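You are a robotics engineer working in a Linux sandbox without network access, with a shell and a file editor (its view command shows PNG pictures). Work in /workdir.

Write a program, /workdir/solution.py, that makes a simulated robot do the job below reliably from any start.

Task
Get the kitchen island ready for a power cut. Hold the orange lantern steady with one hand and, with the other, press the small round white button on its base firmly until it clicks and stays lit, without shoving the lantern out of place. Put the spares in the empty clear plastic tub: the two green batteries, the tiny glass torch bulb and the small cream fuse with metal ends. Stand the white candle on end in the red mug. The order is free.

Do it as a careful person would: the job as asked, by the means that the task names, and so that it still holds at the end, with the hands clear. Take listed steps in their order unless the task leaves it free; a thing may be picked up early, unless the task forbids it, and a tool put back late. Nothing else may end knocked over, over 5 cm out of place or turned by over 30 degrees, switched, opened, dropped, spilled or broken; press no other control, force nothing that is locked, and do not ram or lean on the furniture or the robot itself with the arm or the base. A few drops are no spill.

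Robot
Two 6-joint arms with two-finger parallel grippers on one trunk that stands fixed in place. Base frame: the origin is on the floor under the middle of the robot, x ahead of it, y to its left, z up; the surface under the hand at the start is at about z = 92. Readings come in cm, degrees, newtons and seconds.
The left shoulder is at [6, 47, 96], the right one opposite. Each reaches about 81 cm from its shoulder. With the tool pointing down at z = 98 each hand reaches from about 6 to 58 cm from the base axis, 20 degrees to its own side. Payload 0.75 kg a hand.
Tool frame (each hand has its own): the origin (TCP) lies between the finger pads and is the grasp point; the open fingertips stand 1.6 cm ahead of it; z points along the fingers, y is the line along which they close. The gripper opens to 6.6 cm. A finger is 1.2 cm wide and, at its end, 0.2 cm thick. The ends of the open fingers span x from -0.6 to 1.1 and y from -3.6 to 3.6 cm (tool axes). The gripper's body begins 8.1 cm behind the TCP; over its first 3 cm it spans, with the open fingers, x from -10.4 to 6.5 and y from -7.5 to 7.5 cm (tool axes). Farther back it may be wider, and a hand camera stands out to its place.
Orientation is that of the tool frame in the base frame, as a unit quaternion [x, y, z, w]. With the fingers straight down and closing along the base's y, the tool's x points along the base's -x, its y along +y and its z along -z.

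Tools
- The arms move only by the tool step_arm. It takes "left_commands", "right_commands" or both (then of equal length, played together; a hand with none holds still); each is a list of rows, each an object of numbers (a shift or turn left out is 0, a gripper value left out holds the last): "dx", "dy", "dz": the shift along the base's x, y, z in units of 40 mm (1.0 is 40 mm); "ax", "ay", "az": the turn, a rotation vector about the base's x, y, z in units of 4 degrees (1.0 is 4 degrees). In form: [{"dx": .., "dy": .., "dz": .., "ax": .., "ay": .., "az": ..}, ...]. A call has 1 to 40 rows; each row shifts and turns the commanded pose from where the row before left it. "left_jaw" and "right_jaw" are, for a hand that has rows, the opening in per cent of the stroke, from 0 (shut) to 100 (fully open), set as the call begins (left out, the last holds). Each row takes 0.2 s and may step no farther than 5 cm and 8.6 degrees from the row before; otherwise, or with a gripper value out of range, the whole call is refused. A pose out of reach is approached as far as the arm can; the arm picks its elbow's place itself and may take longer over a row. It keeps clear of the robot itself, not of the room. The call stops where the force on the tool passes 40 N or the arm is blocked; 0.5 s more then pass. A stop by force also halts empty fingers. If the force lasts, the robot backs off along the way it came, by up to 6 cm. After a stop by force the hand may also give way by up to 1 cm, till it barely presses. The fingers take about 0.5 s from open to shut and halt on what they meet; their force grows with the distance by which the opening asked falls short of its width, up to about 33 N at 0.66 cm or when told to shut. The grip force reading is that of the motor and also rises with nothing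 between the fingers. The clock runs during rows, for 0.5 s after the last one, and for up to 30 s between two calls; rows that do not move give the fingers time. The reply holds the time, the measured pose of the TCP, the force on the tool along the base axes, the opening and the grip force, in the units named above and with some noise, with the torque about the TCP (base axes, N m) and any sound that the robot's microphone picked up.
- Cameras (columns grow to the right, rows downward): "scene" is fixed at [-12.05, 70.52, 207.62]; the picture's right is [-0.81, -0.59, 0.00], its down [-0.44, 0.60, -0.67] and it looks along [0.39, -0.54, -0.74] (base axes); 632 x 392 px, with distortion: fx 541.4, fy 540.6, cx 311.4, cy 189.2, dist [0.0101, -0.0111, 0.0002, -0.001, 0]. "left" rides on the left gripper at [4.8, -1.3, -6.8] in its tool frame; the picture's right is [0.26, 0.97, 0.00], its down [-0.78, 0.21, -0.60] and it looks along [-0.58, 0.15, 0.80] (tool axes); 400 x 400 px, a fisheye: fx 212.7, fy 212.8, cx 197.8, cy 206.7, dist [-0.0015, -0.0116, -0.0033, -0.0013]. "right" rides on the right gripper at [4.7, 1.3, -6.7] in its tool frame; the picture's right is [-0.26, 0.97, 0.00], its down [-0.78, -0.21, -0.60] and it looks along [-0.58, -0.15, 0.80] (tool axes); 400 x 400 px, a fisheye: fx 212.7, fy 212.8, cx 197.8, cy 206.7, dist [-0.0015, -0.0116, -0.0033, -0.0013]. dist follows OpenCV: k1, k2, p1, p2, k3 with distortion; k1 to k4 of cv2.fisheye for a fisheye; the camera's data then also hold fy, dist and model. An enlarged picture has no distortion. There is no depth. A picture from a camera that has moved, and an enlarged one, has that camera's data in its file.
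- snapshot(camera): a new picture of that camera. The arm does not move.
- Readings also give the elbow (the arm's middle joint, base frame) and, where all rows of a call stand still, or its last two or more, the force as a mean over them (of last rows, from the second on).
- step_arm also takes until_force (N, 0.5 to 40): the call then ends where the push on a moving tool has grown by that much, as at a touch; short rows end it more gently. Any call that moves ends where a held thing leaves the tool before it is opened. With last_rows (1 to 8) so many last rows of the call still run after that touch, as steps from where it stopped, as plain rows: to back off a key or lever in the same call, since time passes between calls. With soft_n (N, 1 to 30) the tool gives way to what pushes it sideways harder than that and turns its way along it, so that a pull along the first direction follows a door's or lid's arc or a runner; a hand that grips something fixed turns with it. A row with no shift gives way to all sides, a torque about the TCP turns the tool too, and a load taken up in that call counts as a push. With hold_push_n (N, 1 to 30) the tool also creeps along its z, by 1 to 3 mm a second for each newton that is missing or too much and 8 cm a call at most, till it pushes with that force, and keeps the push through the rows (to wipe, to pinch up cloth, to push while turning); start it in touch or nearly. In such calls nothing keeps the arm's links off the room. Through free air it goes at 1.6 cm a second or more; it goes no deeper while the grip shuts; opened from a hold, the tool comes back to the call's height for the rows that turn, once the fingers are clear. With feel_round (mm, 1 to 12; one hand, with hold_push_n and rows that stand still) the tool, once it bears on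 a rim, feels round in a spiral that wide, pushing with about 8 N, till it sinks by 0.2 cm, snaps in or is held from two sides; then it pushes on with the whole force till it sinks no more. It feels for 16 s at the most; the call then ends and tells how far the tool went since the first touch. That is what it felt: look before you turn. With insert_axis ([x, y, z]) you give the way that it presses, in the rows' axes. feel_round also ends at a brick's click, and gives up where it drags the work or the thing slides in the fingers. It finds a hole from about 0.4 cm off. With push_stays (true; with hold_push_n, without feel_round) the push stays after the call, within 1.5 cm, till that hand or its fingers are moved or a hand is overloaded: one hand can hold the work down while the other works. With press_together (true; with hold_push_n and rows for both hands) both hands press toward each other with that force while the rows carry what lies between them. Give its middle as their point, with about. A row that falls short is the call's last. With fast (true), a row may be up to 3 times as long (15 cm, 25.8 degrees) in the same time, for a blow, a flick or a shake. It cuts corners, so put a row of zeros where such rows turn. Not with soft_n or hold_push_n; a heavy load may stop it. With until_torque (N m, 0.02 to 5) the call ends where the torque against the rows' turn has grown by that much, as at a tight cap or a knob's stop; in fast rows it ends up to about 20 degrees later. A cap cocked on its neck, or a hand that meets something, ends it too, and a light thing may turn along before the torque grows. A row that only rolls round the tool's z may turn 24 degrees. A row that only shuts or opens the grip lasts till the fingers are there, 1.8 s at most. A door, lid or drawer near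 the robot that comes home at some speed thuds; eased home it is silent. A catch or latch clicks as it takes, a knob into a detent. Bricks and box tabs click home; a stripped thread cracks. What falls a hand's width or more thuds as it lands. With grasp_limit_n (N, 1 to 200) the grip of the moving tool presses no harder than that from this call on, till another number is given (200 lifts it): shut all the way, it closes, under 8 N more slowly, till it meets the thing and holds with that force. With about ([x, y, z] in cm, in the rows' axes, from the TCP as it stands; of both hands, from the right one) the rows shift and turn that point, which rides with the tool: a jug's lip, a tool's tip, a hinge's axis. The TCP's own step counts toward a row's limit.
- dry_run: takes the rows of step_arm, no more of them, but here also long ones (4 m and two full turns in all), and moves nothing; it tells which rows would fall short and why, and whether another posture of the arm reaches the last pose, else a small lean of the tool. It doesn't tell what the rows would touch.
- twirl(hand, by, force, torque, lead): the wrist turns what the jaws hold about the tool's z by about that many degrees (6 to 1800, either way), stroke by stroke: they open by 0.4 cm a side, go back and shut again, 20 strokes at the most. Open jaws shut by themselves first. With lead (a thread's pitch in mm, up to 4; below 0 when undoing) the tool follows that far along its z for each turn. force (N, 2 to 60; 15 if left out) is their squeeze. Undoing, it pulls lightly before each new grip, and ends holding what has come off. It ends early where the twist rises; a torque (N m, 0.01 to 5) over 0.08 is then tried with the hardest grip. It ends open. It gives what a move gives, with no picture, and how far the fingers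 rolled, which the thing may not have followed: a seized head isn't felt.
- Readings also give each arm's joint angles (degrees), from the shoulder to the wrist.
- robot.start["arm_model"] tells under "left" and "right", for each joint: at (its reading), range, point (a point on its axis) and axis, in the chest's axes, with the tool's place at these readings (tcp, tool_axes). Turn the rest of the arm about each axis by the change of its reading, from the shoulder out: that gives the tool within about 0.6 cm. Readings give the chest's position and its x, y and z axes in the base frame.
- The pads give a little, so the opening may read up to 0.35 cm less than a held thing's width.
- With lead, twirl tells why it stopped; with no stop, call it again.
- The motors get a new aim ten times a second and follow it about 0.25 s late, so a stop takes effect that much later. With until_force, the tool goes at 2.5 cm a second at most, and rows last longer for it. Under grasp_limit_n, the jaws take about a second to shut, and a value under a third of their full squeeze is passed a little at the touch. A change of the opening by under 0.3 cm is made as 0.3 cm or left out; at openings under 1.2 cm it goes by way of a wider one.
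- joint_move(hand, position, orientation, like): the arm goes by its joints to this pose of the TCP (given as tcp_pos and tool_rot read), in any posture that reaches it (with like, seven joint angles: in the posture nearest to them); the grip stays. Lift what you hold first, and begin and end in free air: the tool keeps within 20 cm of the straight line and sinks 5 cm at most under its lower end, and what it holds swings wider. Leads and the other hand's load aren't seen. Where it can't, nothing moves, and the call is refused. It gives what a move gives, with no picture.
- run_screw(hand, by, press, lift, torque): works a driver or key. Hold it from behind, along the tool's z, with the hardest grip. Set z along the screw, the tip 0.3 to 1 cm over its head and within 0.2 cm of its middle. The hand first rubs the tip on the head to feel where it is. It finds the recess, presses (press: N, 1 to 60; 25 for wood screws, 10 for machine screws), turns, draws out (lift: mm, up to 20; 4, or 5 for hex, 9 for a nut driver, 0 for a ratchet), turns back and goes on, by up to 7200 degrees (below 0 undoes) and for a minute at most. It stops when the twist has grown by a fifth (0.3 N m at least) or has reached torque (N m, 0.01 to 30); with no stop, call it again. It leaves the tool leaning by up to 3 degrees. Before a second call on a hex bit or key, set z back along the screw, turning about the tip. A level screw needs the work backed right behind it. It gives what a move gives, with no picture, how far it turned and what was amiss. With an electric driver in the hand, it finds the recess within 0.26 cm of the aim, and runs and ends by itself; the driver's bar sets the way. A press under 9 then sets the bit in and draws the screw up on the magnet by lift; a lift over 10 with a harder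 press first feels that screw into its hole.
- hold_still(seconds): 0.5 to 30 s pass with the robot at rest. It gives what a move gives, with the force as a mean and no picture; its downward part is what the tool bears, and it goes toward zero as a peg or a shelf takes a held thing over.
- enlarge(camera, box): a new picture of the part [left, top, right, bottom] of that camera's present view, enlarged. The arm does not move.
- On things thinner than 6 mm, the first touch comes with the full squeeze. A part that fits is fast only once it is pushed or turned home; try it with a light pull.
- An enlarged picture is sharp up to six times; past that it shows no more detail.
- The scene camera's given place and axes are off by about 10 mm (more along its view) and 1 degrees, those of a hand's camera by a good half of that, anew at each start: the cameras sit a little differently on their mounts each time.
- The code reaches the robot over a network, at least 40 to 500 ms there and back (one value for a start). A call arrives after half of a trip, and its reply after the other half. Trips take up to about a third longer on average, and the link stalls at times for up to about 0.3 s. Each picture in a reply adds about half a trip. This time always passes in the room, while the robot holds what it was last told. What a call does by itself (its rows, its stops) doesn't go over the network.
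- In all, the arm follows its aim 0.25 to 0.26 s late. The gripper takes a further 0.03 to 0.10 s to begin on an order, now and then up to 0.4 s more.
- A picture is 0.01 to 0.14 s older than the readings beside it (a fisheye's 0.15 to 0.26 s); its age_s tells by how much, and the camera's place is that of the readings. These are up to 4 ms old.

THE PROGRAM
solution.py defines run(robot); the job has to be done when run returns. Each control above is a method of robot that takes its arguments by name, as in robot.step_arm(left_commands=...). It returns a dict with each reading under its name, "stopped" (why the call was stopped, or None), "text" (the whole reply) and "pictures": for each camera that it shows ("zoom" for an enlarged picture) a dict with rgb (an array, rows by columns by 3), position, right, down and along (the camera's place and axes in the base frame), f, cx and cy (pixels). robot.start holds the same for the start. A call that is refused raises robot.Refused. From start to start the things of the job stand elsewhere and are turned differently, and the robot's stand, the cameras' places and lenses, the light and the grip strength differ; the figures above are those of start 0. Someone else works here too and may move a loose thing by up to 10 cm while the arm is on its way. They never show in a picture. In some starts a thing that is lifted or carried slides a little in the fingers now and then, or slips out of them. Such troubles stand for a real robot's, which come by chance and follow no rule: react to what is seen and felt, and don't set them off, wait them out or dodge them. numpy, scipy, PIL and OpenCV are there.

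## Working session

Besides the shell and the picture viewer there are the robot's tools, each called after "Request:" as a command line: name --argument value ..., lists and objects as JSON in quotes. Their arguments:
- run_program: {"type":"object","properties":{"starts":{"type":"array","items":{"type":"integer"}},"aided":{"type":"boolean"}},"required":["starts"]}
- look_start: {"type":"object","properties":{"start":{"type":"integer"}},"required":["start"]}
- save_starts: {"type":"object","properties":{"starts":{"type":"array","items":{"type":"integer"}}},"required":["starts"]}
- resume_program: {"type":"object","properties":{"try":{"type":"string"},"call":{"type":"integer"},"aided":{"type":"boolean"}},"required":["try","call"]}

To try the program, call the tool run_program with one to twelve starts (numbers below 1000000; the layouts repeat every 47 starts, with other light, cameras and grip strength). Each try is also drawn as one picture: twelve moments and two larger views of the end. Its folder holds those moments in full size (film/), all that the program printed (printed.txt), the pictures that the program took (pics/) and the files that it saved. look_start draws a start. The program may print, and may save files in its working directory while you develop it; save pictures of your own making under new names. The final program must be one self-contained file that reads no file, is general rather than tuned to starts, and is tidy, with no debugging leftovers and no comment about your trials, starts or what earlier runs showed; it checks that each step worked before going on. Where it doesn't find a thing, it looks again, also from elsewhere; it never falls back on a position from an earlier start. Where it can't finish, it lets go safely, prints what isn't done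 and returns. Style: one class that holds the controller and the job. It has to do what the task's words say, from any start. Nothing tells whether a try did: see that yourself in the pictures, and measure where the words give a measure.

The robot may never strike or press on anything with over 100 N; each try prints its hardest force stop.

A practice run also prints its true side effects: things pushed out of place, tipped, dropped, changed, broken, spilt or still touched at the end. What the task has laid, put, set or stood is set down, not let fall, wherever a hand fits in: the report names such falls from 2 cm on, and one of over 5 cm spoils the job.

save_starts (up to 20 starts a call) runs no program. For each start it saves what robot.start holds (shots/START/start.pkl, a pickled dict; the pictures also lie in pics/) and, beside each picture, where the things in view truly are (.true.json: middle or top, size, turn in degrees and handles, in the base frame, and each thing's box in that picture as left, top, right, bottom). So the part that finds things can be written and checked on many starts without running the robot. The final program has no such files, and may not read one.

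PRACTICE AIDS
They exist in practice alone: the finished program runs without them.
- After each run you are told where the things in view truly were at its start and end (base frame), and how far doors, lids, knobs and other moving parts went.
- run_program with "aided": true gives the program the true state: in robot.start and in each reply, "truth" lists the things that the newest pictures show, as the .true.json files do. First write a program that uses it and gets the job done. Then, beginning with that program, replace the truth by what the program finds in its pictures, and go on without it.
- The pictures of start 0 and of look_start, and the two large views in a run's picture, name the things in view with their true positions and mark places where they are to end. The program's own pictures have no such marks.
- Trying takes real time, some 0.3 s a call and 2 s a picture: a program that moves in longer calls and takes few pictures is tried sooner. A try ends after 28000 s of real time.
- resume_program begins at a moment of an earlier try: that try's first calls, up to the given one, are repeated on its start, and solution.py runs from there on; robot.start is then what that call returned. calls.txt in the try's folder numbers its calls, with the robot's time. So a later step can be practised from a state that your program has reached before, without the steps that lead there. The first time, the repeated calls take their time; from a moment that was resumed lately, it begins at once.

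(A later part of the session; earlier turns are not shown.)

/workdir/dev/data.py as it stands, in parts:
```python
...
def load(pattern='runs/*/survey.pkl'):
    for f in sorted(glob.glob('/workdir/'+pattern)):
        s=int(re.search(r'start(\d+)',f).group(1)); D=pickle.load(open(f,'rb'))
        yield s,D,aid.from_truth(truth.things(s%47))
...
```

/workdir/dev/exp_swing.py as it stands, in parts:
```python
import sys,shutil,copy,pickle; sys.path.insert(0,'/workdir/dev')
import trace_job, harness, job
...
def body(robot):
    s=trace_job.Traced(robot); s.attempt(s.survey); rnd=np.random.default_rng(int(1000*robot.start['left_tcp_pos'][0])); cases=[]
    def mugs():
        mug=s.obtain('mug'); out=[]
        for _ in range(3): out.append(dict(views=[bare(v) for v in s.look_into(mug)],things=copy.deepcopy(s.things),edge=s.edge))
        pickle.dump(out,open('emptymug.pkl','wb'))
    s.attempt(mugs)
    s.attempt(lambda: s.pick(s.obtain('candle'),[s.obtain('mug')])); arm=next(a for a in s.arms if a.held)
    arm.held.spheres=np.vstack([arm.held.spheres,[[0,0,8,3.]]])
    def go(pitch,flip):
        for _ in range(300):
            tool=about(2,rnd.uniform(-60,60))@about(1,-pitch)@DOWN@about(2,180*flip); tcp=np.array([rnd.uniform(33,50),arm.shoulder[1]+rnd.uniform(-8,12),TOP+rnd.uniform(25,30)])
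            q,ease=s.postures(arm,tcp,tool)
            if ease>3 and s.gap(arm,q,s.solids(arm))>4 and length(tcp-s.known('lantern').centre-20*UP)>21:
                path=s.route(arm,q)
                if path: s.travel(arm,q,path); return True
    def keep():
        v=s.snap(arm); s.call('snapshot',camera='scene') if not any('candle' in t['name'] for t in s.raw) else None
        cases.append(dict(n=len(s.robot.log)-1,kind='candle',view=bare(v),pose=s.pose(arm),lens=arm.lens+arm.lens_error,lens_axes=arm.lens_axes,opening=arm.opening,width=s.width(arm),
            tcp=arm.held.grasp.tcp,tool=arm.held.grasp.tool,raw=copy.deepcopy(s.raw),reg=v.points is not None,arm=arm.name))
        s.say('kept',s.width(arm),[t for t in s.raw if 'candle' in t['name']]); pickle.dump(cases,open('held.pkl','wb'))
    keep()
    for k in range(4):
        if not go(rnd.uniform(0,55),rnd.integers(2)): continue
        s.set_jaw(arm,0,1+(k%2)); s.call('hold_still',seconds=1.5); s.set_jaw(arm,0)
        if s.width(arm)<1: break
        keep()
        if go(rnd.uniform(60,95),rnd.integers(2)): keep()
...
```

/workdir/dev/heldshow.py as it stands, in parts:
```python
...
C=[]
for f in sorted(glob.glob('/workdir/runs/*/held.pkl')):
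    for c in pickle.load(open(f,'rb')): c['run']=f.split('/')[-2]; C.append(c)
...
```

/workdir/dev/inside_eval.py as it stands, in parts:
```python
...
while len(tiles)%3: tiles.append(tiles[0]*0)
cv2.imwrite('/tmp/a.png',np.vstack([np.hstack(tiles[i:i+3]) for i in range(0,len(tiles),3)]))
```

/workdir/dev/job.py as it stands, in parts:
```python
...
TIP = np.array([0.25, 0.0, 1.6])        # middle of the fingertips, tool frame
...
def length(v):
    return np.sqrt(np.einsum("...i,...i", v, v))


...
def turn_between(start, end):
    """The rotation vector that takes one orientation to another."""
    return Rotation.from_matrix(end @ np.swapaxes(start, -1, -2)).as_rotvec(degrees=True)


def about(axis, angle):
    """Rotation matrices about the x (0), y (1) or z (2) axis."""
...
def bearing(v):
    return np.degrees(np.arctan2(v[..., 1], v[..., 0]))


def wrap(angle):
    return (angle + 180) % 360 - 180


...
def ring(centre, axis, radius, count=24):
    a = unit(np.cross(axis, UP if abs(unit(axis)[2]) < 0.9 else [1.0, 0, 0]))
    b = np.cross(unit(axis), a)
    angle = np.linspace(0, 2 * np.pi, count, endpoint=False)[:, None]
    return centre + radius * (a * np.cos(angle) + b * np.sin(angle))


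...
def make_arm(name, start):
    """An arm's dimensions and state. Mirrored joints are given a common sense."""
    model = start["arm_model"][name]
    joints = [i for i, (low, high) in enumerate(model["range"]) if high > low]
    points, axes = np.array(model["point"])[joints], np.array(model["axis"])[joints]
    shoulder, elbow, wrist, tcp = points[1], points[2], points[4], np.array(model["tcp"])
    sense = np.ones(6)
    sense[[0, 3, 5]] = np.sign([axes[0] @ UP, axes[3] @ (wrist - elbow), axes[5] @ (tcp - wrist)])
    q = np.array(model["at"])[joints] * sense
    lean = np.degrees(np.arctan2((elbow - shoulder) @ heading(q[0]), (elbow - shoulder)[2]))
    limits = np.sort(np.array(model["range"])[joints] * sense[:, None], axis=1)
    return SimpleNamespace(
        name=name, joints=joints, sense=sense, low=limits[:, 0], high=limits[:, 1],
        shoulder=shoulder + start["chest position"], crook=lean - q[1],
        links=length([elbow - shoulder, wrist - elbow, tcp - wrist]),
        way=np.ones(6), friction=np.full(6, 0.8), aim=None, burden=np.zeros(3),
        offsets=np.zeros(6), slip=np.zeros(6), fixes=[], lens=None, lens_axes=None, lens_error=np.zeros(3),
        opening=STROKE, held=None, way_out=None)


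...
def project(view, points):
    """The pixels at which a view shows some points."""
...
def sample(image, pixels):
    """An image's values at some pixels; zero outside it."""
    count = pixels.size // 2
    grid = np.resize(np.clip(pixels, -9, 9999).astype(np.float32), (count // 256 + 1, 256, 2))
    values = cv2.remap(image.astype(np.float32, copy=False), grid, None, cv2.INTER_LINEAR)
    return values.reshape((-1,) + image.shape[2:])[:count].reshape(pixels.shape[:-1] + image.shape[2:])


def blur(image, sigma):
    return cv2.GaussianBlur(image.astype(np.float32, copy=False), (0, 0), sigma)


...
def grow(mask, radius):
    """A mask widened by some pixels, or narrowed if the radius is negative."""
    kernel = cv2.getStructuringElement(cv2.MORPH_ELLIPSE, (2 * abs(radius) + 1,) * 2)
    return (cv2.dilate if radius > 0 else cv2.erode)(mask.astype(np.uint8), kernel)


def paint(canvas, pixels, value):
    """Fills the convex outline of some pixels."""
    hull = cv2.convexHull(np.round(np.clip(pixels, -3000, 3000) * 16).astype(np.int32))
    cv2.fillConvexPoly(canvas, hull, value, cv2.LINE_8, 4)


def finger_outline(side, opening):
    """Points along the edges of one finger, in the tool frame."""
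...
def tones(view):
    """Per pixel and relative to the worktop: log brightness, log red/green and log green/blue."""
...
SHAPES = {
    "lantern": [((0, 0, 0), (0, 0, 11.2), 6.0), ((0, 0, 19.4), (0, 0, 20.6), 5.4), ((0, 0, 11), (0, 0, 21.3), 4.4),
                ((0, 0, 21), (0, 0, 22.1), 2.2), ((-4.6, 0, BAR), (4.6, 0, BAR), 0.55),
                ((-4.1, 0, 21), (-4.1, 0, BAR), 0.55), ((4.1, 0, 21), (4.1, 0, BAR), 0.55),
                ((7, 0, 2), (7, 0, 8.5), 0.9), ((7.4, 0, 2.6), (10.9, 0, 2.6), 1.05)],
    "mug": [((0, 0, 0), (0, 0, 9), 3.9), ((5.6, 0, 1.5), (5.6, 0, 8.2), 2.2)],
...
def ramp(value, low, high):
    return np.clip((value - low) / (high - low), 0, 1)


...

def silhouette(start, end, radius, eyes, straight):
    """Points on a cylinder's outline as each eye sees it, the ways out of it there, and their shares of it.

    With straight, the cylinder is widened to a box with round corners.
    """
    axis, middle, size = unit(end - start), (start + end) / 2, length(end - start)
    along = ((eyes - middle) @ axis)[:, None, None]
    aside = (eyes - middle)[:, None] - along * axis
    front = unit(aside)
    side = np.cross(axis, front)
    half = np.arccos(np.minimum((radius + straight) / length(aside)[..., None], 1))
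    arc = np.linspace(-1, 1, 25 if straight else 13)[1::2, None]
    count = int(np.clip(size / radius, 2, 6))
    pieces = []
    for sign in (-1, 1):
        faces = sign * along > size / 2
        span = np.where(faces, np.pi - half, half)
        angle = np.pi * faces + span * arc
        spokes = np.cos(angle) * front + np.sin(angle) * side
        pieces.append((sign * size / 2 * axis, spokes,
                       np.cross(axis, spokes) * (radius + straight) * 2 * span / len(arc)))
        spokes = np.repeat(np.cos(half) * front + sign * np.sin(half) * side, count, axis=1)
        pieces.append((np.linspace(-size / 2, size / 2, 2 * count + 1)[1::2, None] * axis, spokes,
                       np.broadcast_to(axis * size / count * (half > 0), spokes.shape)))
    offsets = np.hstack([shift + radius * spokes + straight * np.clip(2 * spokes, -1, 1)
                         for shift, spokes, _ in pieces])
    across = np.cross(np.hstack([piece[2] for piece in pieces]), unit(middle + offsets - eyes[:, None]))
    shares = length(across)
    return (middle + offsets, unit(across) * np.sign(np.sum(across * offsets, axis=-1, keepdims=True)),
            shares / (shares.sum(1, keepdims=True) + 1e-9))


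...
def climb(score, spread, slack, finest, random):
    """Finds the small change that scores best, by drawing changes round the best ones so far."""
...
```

```bash
cd /workdir && cat > dev/held_eval.py <<'EOF'
import sys,glob,pickle,time; sys.path.insert(0,'/workdir/dev')
import job
from job import *
np.set_printoptions(suppress=True,linewidth=200,precision=1)
if not hasattr(job,'grasp_seen'): exec(open('/workdir/dev/held_est.py').read())
C=[]
for f in sorted(glob.glob('/workdir/runs/*/held.pkl')):
    for c in pickle.load(open(f,'rb')):
        if c['kind']=='candle': c['run']=f.split('/')[-2]; C.append(c)
def true_angle(c):
    p,R=c['pose']; t=[t for t in c['raw'] if 'candle' in t['name']][0]; a=np.arange(-180,180,.5)
    w=about(1,a)@c['tool'][0]; piv=TIP-[0,0,.9]; reach=(c['tcp']+c['tool']@piv)[0]; cen=p+(piv-reach*w)@R.T; ez=np.abs((w@R.T)[:,2])
    e=length(cen-t['centre'])**2/.7**2+(16*ez+2.1*np.sqrt(1-ez**2)-np.ptp(t['foot_top_z']))**2/.4**2
    return a[e.argmin()]
tiles=[]; errs=[]; t0=time.time()
for c in C:
    v=c['view']; seen=np.ones((400,400),np.uint8); v=SimpleNamespace(**{**vars(v),'position':c['lens'],'axes':c['lens_axes'],'seen':seen,'cues':{}})
    for side in (-1,1): paint(seen,project(v,finger_outline(side,c['opening'])),0)
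    rows,cols=np.indices(seen.shape); seen[(np.hypot(cols-v.centre[0],rows-v.centre[1])>v.focal[0])|(rows>v.centre[1]+.58*v.focal[1])]=0; v.seen=grow(seen,-2)
    g=SimpleNamespace(tcp=c['tcp'],tool=c['tool']); h,score,old=grasp_seen(v,g,np.random.default_rng(0))
    a=turn_between(g.tool.T,h.tool.T)[1]; ta=true_angle(c); e=wrap(a-ta); errs.append(abs(e)); foot=bearing((about(1,ta)@-c['tool'][0])[[2,0]])
    slide=(h.tcp+h.tool@(TIP-[0,0,.9])-g.tcp-g.tool@(TIP-[0,0,.9]))
    if abs(e)>6 or score<0.25 or '-v' in sys.argv:
        print(c['run'],c['n'],f'true {ta:.0f} (foot {foot:.0f}) est {a:.0f} score {score:.2f} old {old:.2f} slide',slide)
        im=np.ascontiguousarray(v.rgb[...,::-1]).copy(); im[...,0][v.seen==0]=120
        for x in (-8,8): cv2.polylines(im,[project(v,(ring(np.array([x,0,1.05]),[1,0,0],1.05)-h.tcp)@h.tool).astype(np.int32)],True,(255,0,255),1)
        pts=silhouette(np.array([-8,0,1.05]),np.array([8,0,1.05]),1.05,(h.tcp+h.tool@v.position)[None],0)[0][0]
        for q in project(v,(pts-h.tcp)@h.tool): cv2.circle(im,tuple(np.clip(q,-99,999).astype(int).tolist()),2,(0,0,255),-1)
        im=im[:340,60:340].copy(); cv2.putText(im,f"{c['run'][1:3]}_{c['run'][9:]} {c['n']} {ta:.0f}/{a:.0f}",(2,335),0,0.55,(0,255,0),1); tiles.append(im)
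print(len(C),'cases; err percentiles',np.percentile(errs,[50,80,90,95,100]),'s each',round((time.time()-t0)/len(C),2))
tiles=tiles[:18] or [np.zeros((340,280,3),np.uint8)]
while len(tiles)%6: tiles.append(tiles[0]*0)
cv2.imwrite('/tmp/a.png',np.vstack([np.hstack(tiles[i:i+6]) for i in range(0,len(tiles),6)]))
EOF
cat > dev/held_est.py <<'EOF'
import inspect
exec(inspect.getsource(job.silhouette).replace('straight):','straight, most=6):').replace('np.clip(size / radius, 2, 6)','np.clip(most * size / radius / 6, 2, most)'))
def grasp_seen(view, grasp, random):
    start, end, radius = (np.array(part, float) for part in SHAPES["candle"][0])
    layers, pivot = np.dstack([blur(tones(view),0.7), view.seen]), TIP - [0, 0, 0.9]

    def changed(changes):
        tools = grasp.tool @ about(1, -changes[:, 0])
        return grasp.tcp + grasp.tool @ pivot - tools @ pivot + changes[:, 1:] @ np.array([[1, 0, 0], grasp.tool[:, 1], np.cross([1, 0, 0], grasp.tool[:, 1])]), tools

    def scores(changes, slack):
        tcps, tools = changed(changes)
        eyes = tcps + tools @ view.position
        points, outward, shares = silhouette(start, end, radius, eyes, 0, most=30)
        deep, inner, outer = (sample(layers, project(view, (points + step * outward - tcps[:, None]) @ tools))
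                              for step in (-slack - 0.3, -slack, slack))
        edge = ramp(length(inner - outer) - length(inner - deep), 0.0, 0.2) * ramp(length(inner[..., 1:3]), 0.4, 0.2)
        weights = shares * inner[..., 3] * outer[..., 3] * 20 / length(points - eyes[:, None])
        return np.sum(weights * (edge - 0.4), axis=1) - (changes[:, 1:] ** 2) @ [0.01, 0.3, 0.2]

    grid = np.array([[angle, slide, 0, 0] for angle in range(-180, 180, 4) for slide in (-2, -1, 0, 1)], float)
    first = grid[scores(grid, 0.25).argmax()]
    change, score = climb(lambda changes, slack: scores(first + changes, slack), [5, 0.5, 0.12, 0.15], 0.22, 0.07, random)
    tcp, tool = changed((first + change)[None])
    return SimpleNamespace(tcp=tcp[0], tool=tool[0]), score, scores(np.zeros((1, 4)), 0.25)[0]
EOF
python3 dev/held_eval.py
```

```text
027_start189 177 true -0 (foot -52) est 18 score 0.42 old 0.31 slide [-0.1  0.3  0.2]
027_start191 194 true 4 (foot -84) est 48 score 0.51 old 0.32 slide [-1.2  0.3 -0. ]
027_start192 197 true 3 (foot -81) est -128 score -4.02 old 0.37 slide [-0.8  0.1 -0.2]
027_start193 165 true 0 (foot -88) est 57 score 2.06 old 0.57 slide [-2.  -0.1  0.4]
027_start194 192 true -3 (foot -66) est 30 score 1.32 old 0.43 slide [-3.4  0.  -0. ]
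027_start195 177 true -4 (foot 99) est 42 score 3.75 old 0.59 slide [-0.5 -0.1 -0. ]
027_start196 179 true -4 (foot 85) est 55 score 8.53 old 0.60 slide [-0.9 -0.1 -0. ]
027_start196 187 true -12 (foot 78) est 56 score 6.51 old 0.43 slide [ 1.7 -0.1  0.3]
027_start196 197 true -8 (foot 82) est 57 score -8.20 old 0.54 slide [-2.  -0.1  0. ]
027_start196 207 true -6 (foot 84) est 55 score -0.43 old 0.50 slide [ 0.7 -0.1 -0.3]
027_start196 217 true 5 (foot 95) est 61 score 2.75 old 0.19 slide [-2.1 -0.1  0.4]
027_start196 247 true -10 (foot 80) est 56 score -1.46 old 0.53 slide [-2.5 -0.1 -0.3]
027_start196 257 true -8 (foot 81) est 57 score 0.52 old 0.58 slide [-1.4 -0.1  0.1]
027_start196 268 true 2 (foot 92) est 51 score 0.48 old 0.20 slide [-2.1 -0.  -0.1]
027_start197 179 true -2 (foot -60) est 27 score 1.64 old 0.58 slide [-1.5  0.1  0.3]
027_start200 167 true -7 (foot -94) est 57 score 1.54 old 0.53 slide [-1.6  0.3  0.4]
027_start202 204 true 0 (foot 90) est 53 score 0.21 old 0.60 slide [-2.5 -0.  -0. ]
028_start188 194 true -12 (foot -98) est 55 score 1.19 old 0.57 slide [-2.1 -0.   0.2]
028_start196 172 true -4 (foot 84) est 57 score 7.78 old 0.57 slide [-1.5 -0.2  0.2]
028_start196 180 true -4 (foot 84) est 55 score 8.96 old 0.55 slide [-1.5 -0.1 -0.2]
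028_start197 158 true -4 (foot -65) est 33 score 1.49 old 0.35 slide [-2.1  0.1 -0.1]
028_start198 165 true -5 (foot 67) est 74 score 0.65 old 0.40 slide [-1.1  0.1  0.2]
028_start203 157 true -0 (foot 90) est 59 score 1.60 old 0.53 slide [-3.1  0.2  0.3]
028_start204 192 true -4 (foot -87) est 53 score 1.62 old 0.23 slide [-2.9  0.3 -0. ]
028_start205 160 true 0 (foot -82) est 39 score 0.25 old 0.37 slide [-1.9  0.2  0. ]
028_start207 160 true 8 (foot 96) est 0 score 0.44 old 0.52 slide [ 0.6  0.  -0. ]
029_start208 183 true -1 (foot 89) est 54 score 1.41 old 0.55 slide [-2.2 -0.1 -0.1]
029_start210 176 true -4 (foot -65) est 35 score 2.05 old 0.61 slide [-1.7  0.3  0.1]
029_start211 181 true 1 (foot -64) est 32 score 0.60 old 0.44 slide [-1.   0.1  0.2]
029_start212 193 true -4 (foot 84) est -113 score 1.72 old 0.58 slide [-2.  -0.1  0.1]
029_start214 220 true 2 (foot -83) est 55 score 0.89 old 0.28 slide [-0.7  0.1  0.3]
029_start215 175 true -6 (foot -93) est 2 score 0.54 old 0.52 slide [ 0.2 -0.  -0.1]
029_start216 194 true -7 (foot -88) est -135 score -4.38 old 0.26 slide [ 0.8  0.2 -0.2]
029_start217 158 true 6 (foot -82) est 46 score 0.59 old 0.33 slide [-0.2  0.2  0.1]
029_start219 163 true 2 (foot -87) est -143 score 0.63 old 0.49 slide [-1.2  0.1 -0.1]
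030_start220 173 true 6 (foot 92) est 56 score 0.68 old 0.60 slide [-1.1  0.1  0.1]
030_start221 162 true 4 (foot 84) est 68 score 1.01 old 0.52 slide [-1.6 -0.4  0.2]
030_start239 163 true -6 (foot 70) est 2 score 0.51 old 0.50 slide [-0.   0.   0.1]
030_start242 194 true 2 (foot 103) est -127 score 0.95 old 0.57 slide [-2.7 -0.1 -0.4]
030_start244 156 true -2 (foot -53) est 20 score 0.88 old 0.64 slide [-2.2 -0.1  0.1]
032_start34 182 true -2 (foot -92) est -167 score 0.16 old 0.39 slide [-1.1  0.1 -0.1]
032_start35 166 true -3 (foot 97) est 45 score -0.02 old 0.65 slide [ 1.4 -0.1 -0. ]
032_start38 157 true 4 (foot 83) est 68 score 4.81 old 0.57 slide [-2.7  0.2 -0.1]
032_start40 190 true -1 (foot 73) est 74 score 0.44 old 0.44 slide [-2.5 -0.1 -0.2]
036_start11011 59 true -0 (foot 84) est 48 score 0.54 old 0.41 slide [-0.5 -0.2 -0.1]
036_start11011 64 true -4 (foot 81) est 54 score 0.05 old 0.14 slide [ 0.1 -0.2  0. ]
036_start300 61 true -2 (foot -85) est -0 score 0.14 old 0.03 slide [ 0.3 -0.   0.1]
036_start300 66 true 90 (foot 7) est 92 score 0.01 old -0.14 slide [-0.1  0.1 -0.1]
036_start300 73 true 92 (foot 8) est 92 score 0.20 old 0.02 slide [ 1.2  0.  -0.2]
036_start300 80 true 96 (foot 13) est 40 score 0.04 old -0.06 slide [-1.4  0.2 -0. ]
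036_start300 87 true 97 (foot 14) est 92 score 0.24 old -0.04 slide [-0.   0.1 -0.1]
80 cases; err percentiles [ 32.2  61.4  68.3 128.1 164.3] s each 0.05
```

View /tmp/a.png

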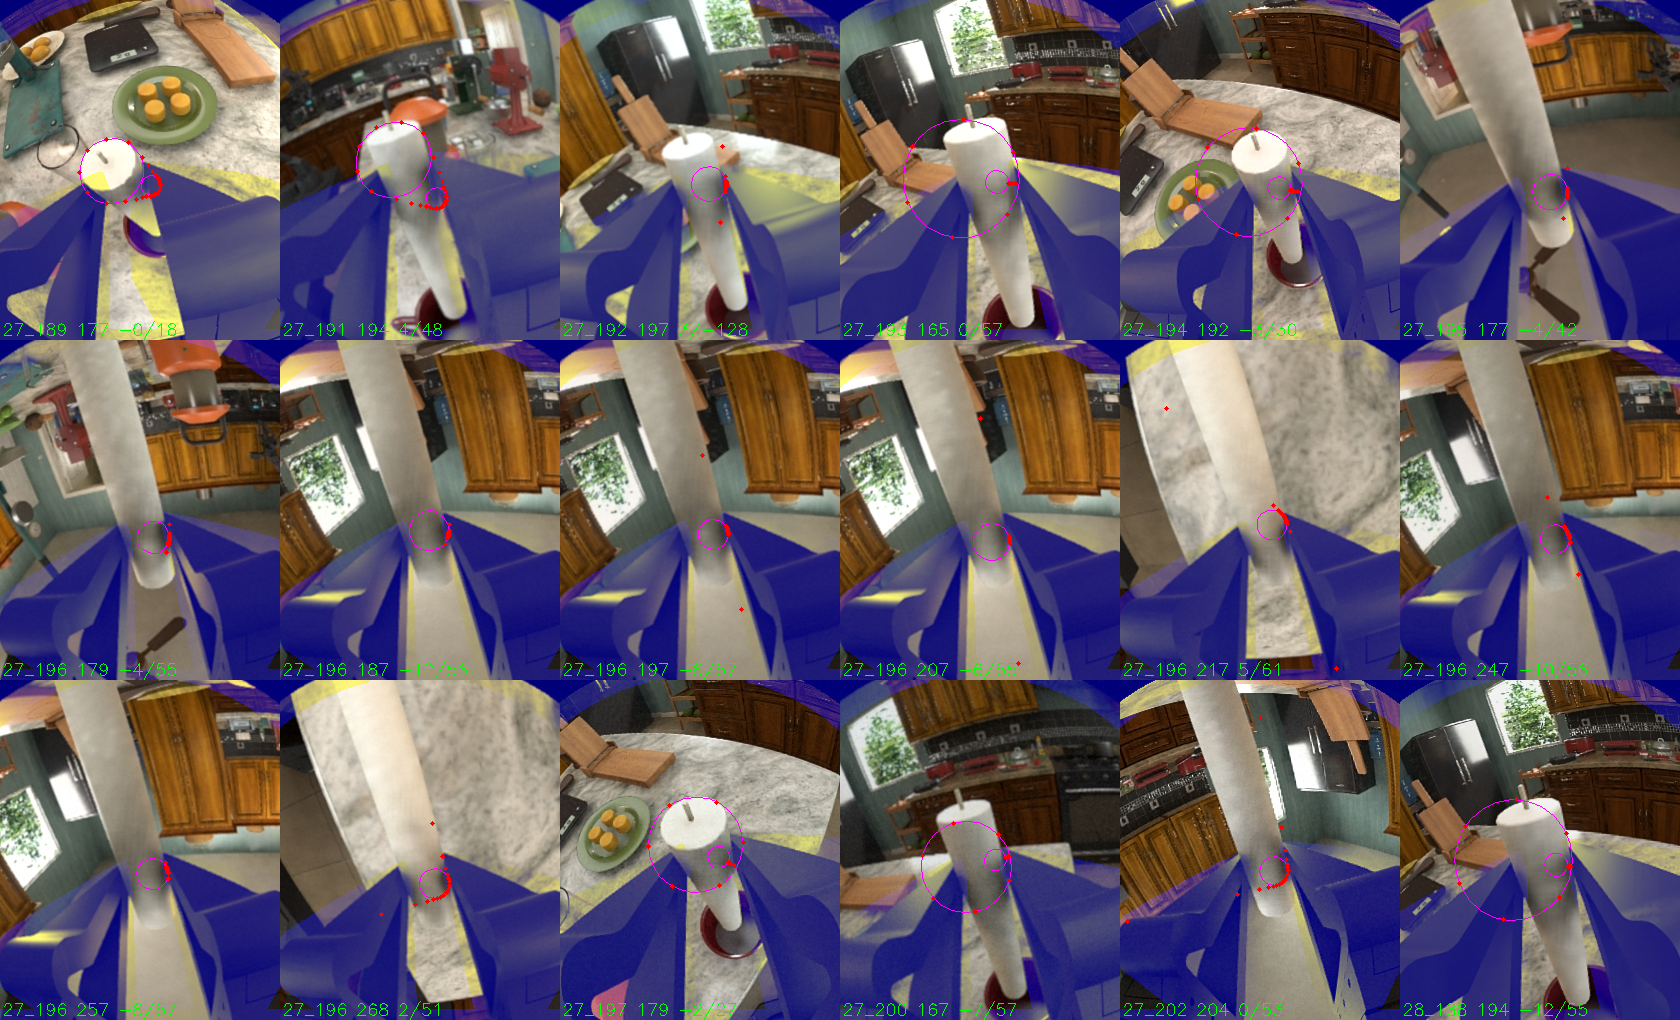

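```bash
cd /workdir && cat > dev/held_est.py <<'EOF'
import inspect
src=inspect.getsource(job.silhouette).replace('straight):','straight, fine=1):').replace('count = int(np.clip(size / radius, 2, 6))','count = fine * int(np.clip(size / radius, 2, 6))').replace('25 if straight else 13','12 * (fine + bool(straight)) + 1').replace('shares / (shares.sum(1, keepdims=True) + 1e-9))','shares)')
exec(src)
def grasp_seen(view, grasp, random):
    foot, tip, radius = (np.array(part, float) for part in SHAPES["candle"][0])
    layers, pivot = np.dstack([blur(tones(view),0.7), view.seen]), TIP - [0, 0, 0.9]

    def changed(changes):
        tools = grasp.tool @ about(1, -changes[:, 0])
        return grasp.tcp + grasp.tool @ pivot - tools @ pivot + changes[:, 1:], tools

    def scores(changes, slack):
        tcps, tools = changed(changes)
        eyes = tcps + tools @ view.position
        points, outward, lengths = silhouette(foot, tip, radius, eyes, 0, fine=4)
        deep, inner, outer = (sample(layers, project(view, (points + step * outward - tcps[:, None]) @ tools))
                              for step in (-slack - 0.3, -slack, slack))
        edge = ramp(length(inner - outer) - length(inner - deep), 0.0, 0.2) * ramp(length(inner[..., 1:3]), 0.4, 0.2)
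        weights = lengths * inner[..., 3] * outer[..., 3] / length(points - eyes[:, None])
        possible = np.sum((foot - tcps) * tools[..., 2], axis=1) > -7
        return possible * np.sum(weights * (edge - 0.4), axis=1) / 2 - changes[:, 1:] ** 2 @ [0.01, 0.2, 0.2]

    grid = np.array([[angle, slide, 0, 0] for angle in range(-180, 180, 4) for slide in (-2, -1, 0, 1)], float)
    first = grid[scores(grid, 0.25).argmax()]
    change, score = climb(lambda changes, slack: scores(first + changes, slack), [5, 0.5, 0.12, 0.15], 0.22, 0.07, random)
    tcp, tool = changed((first + change)[None])
    return SimpleNamespace(tcp=tcp[0], tool=tool[0]), score, scores(np.zeros((1, 4)), 0.25)[0]
EOF
sed -i 's/abs(e)>6 or score<0.25/abs(e)>9 or score<0.15/' dev/held_eval.py; python3 dev/held_eval.py
```

```text
027_start189 177 true -0 (foot -52) est 121 score 0.04 old 0.10 slide [-0.2 -0.2  0. ]
027_start192 197 true 3 (foot -81) est 179 score 0.18 old 0.21 slide [ 0.4  0.  -0. ]
027_start193 165 true 0 (foot -88) est -144 score 0.17 old 0.33 slide [-1.7 -0.   0. ]
027_start194 192 true -3 (foot -66) est -172 score -0.01 old 0.21 slide [ 0.7 -0.1 -0.1]
027_start196 187 true -12 (foot 78) est -1 score 0.42 old 0.39 slide [ 1.1 -0.   0. ]
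027_start196 197 true -8 (foot 82) est 2 score 0.47 old 0.45 slide [ 0.9 -0.   0.1]
027_start196 207 true -6 (foot 84) est 4 score 0.44 old 0.45 slide [0.9 0.  0.1]
027_start196 247 true -10 (foot 80) est 0 score 0.47 old 0.49 slide [-0. -0. -0.]
027_start196 257 true -8 (foot 81) est 2 score 0.46 old 0.46 slide [ 0.6 -0.  -0. ]
028_start206 161 true -1 (foot -76) est 178 score 0.00 old 0.19 slide [0.5 0.  0. ]
029_start216 194 true -7 (foot -88) est -155 score 0.07 old 0.13 slide [-1.6 -0.1 -0.1]
029_start219 163 true 2 (foot -87) est -175 score 0.26 old 0.29 slide [-0.7 -0.  -0.1]
032_start34 182 true -2 (foot -92) est -169 score 0.20 old 0.22 slide [-0.1  0.1 -0. ]
036_start11011 64 true -4 (foot 81) est -1 score 0.15 old 0.11 slide [ 0.1 -0.   0.1]
036_start300 61 true -2 (foot -85) est 179 score -0.04 old 0.04 slide [0.2 0.  0.1]
036_start300 66 true 90 (foot 7) est -144 score -0.00 old -0.07 slide [-0.7 -0.   0. ]
036_start300 73 true 92 (foot 8) est 92 score 0.11 old 0.02 slide [ 0.   0.  -0.2]
036_start300 80 true 96 (foot 13) est 37 score -0.00 old -0.06 slide [-1.  0.  0.]
036_start300 87 true 97 (foot 14) est 92 score 0.12 old -0.09 slide [-0.   0.1 -0.2]
80 cases; err percentiles [  3.7   8.7 127.4 169.8 179.1] s each 0.06
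```

View /tmp/a.png

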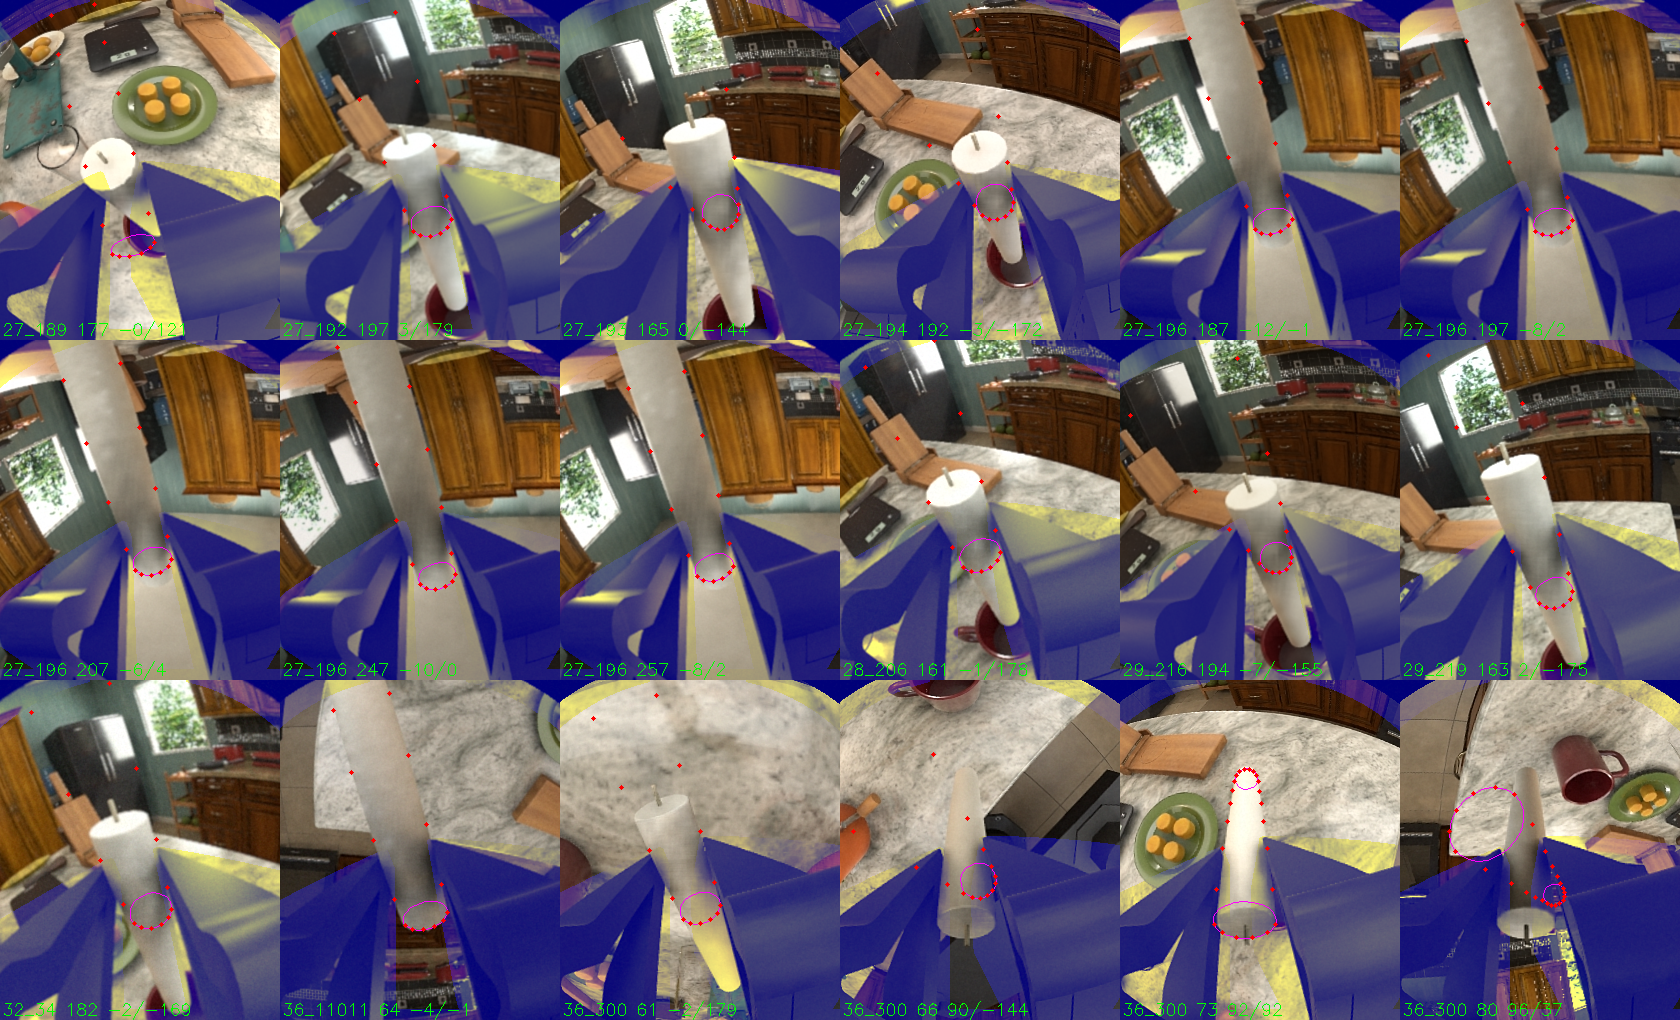

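```bash
cd /workdir && sed -i 's/rnd.uniform(0,55),rnd.integers(2)/rnd.uniform(0,65),rnd.integers(2)/; s/s.set_jaw(arm,0,1+(k%2)); s.call(.hold_still.,seconds=1.5)/s.set_jaw(arm,0,1); s.call("hold_still",seconds=[1,3,2,5][k])/' dev/exp_swing.py && cp dev/exp_swing.py solution.py
```

```text
(no output)
```

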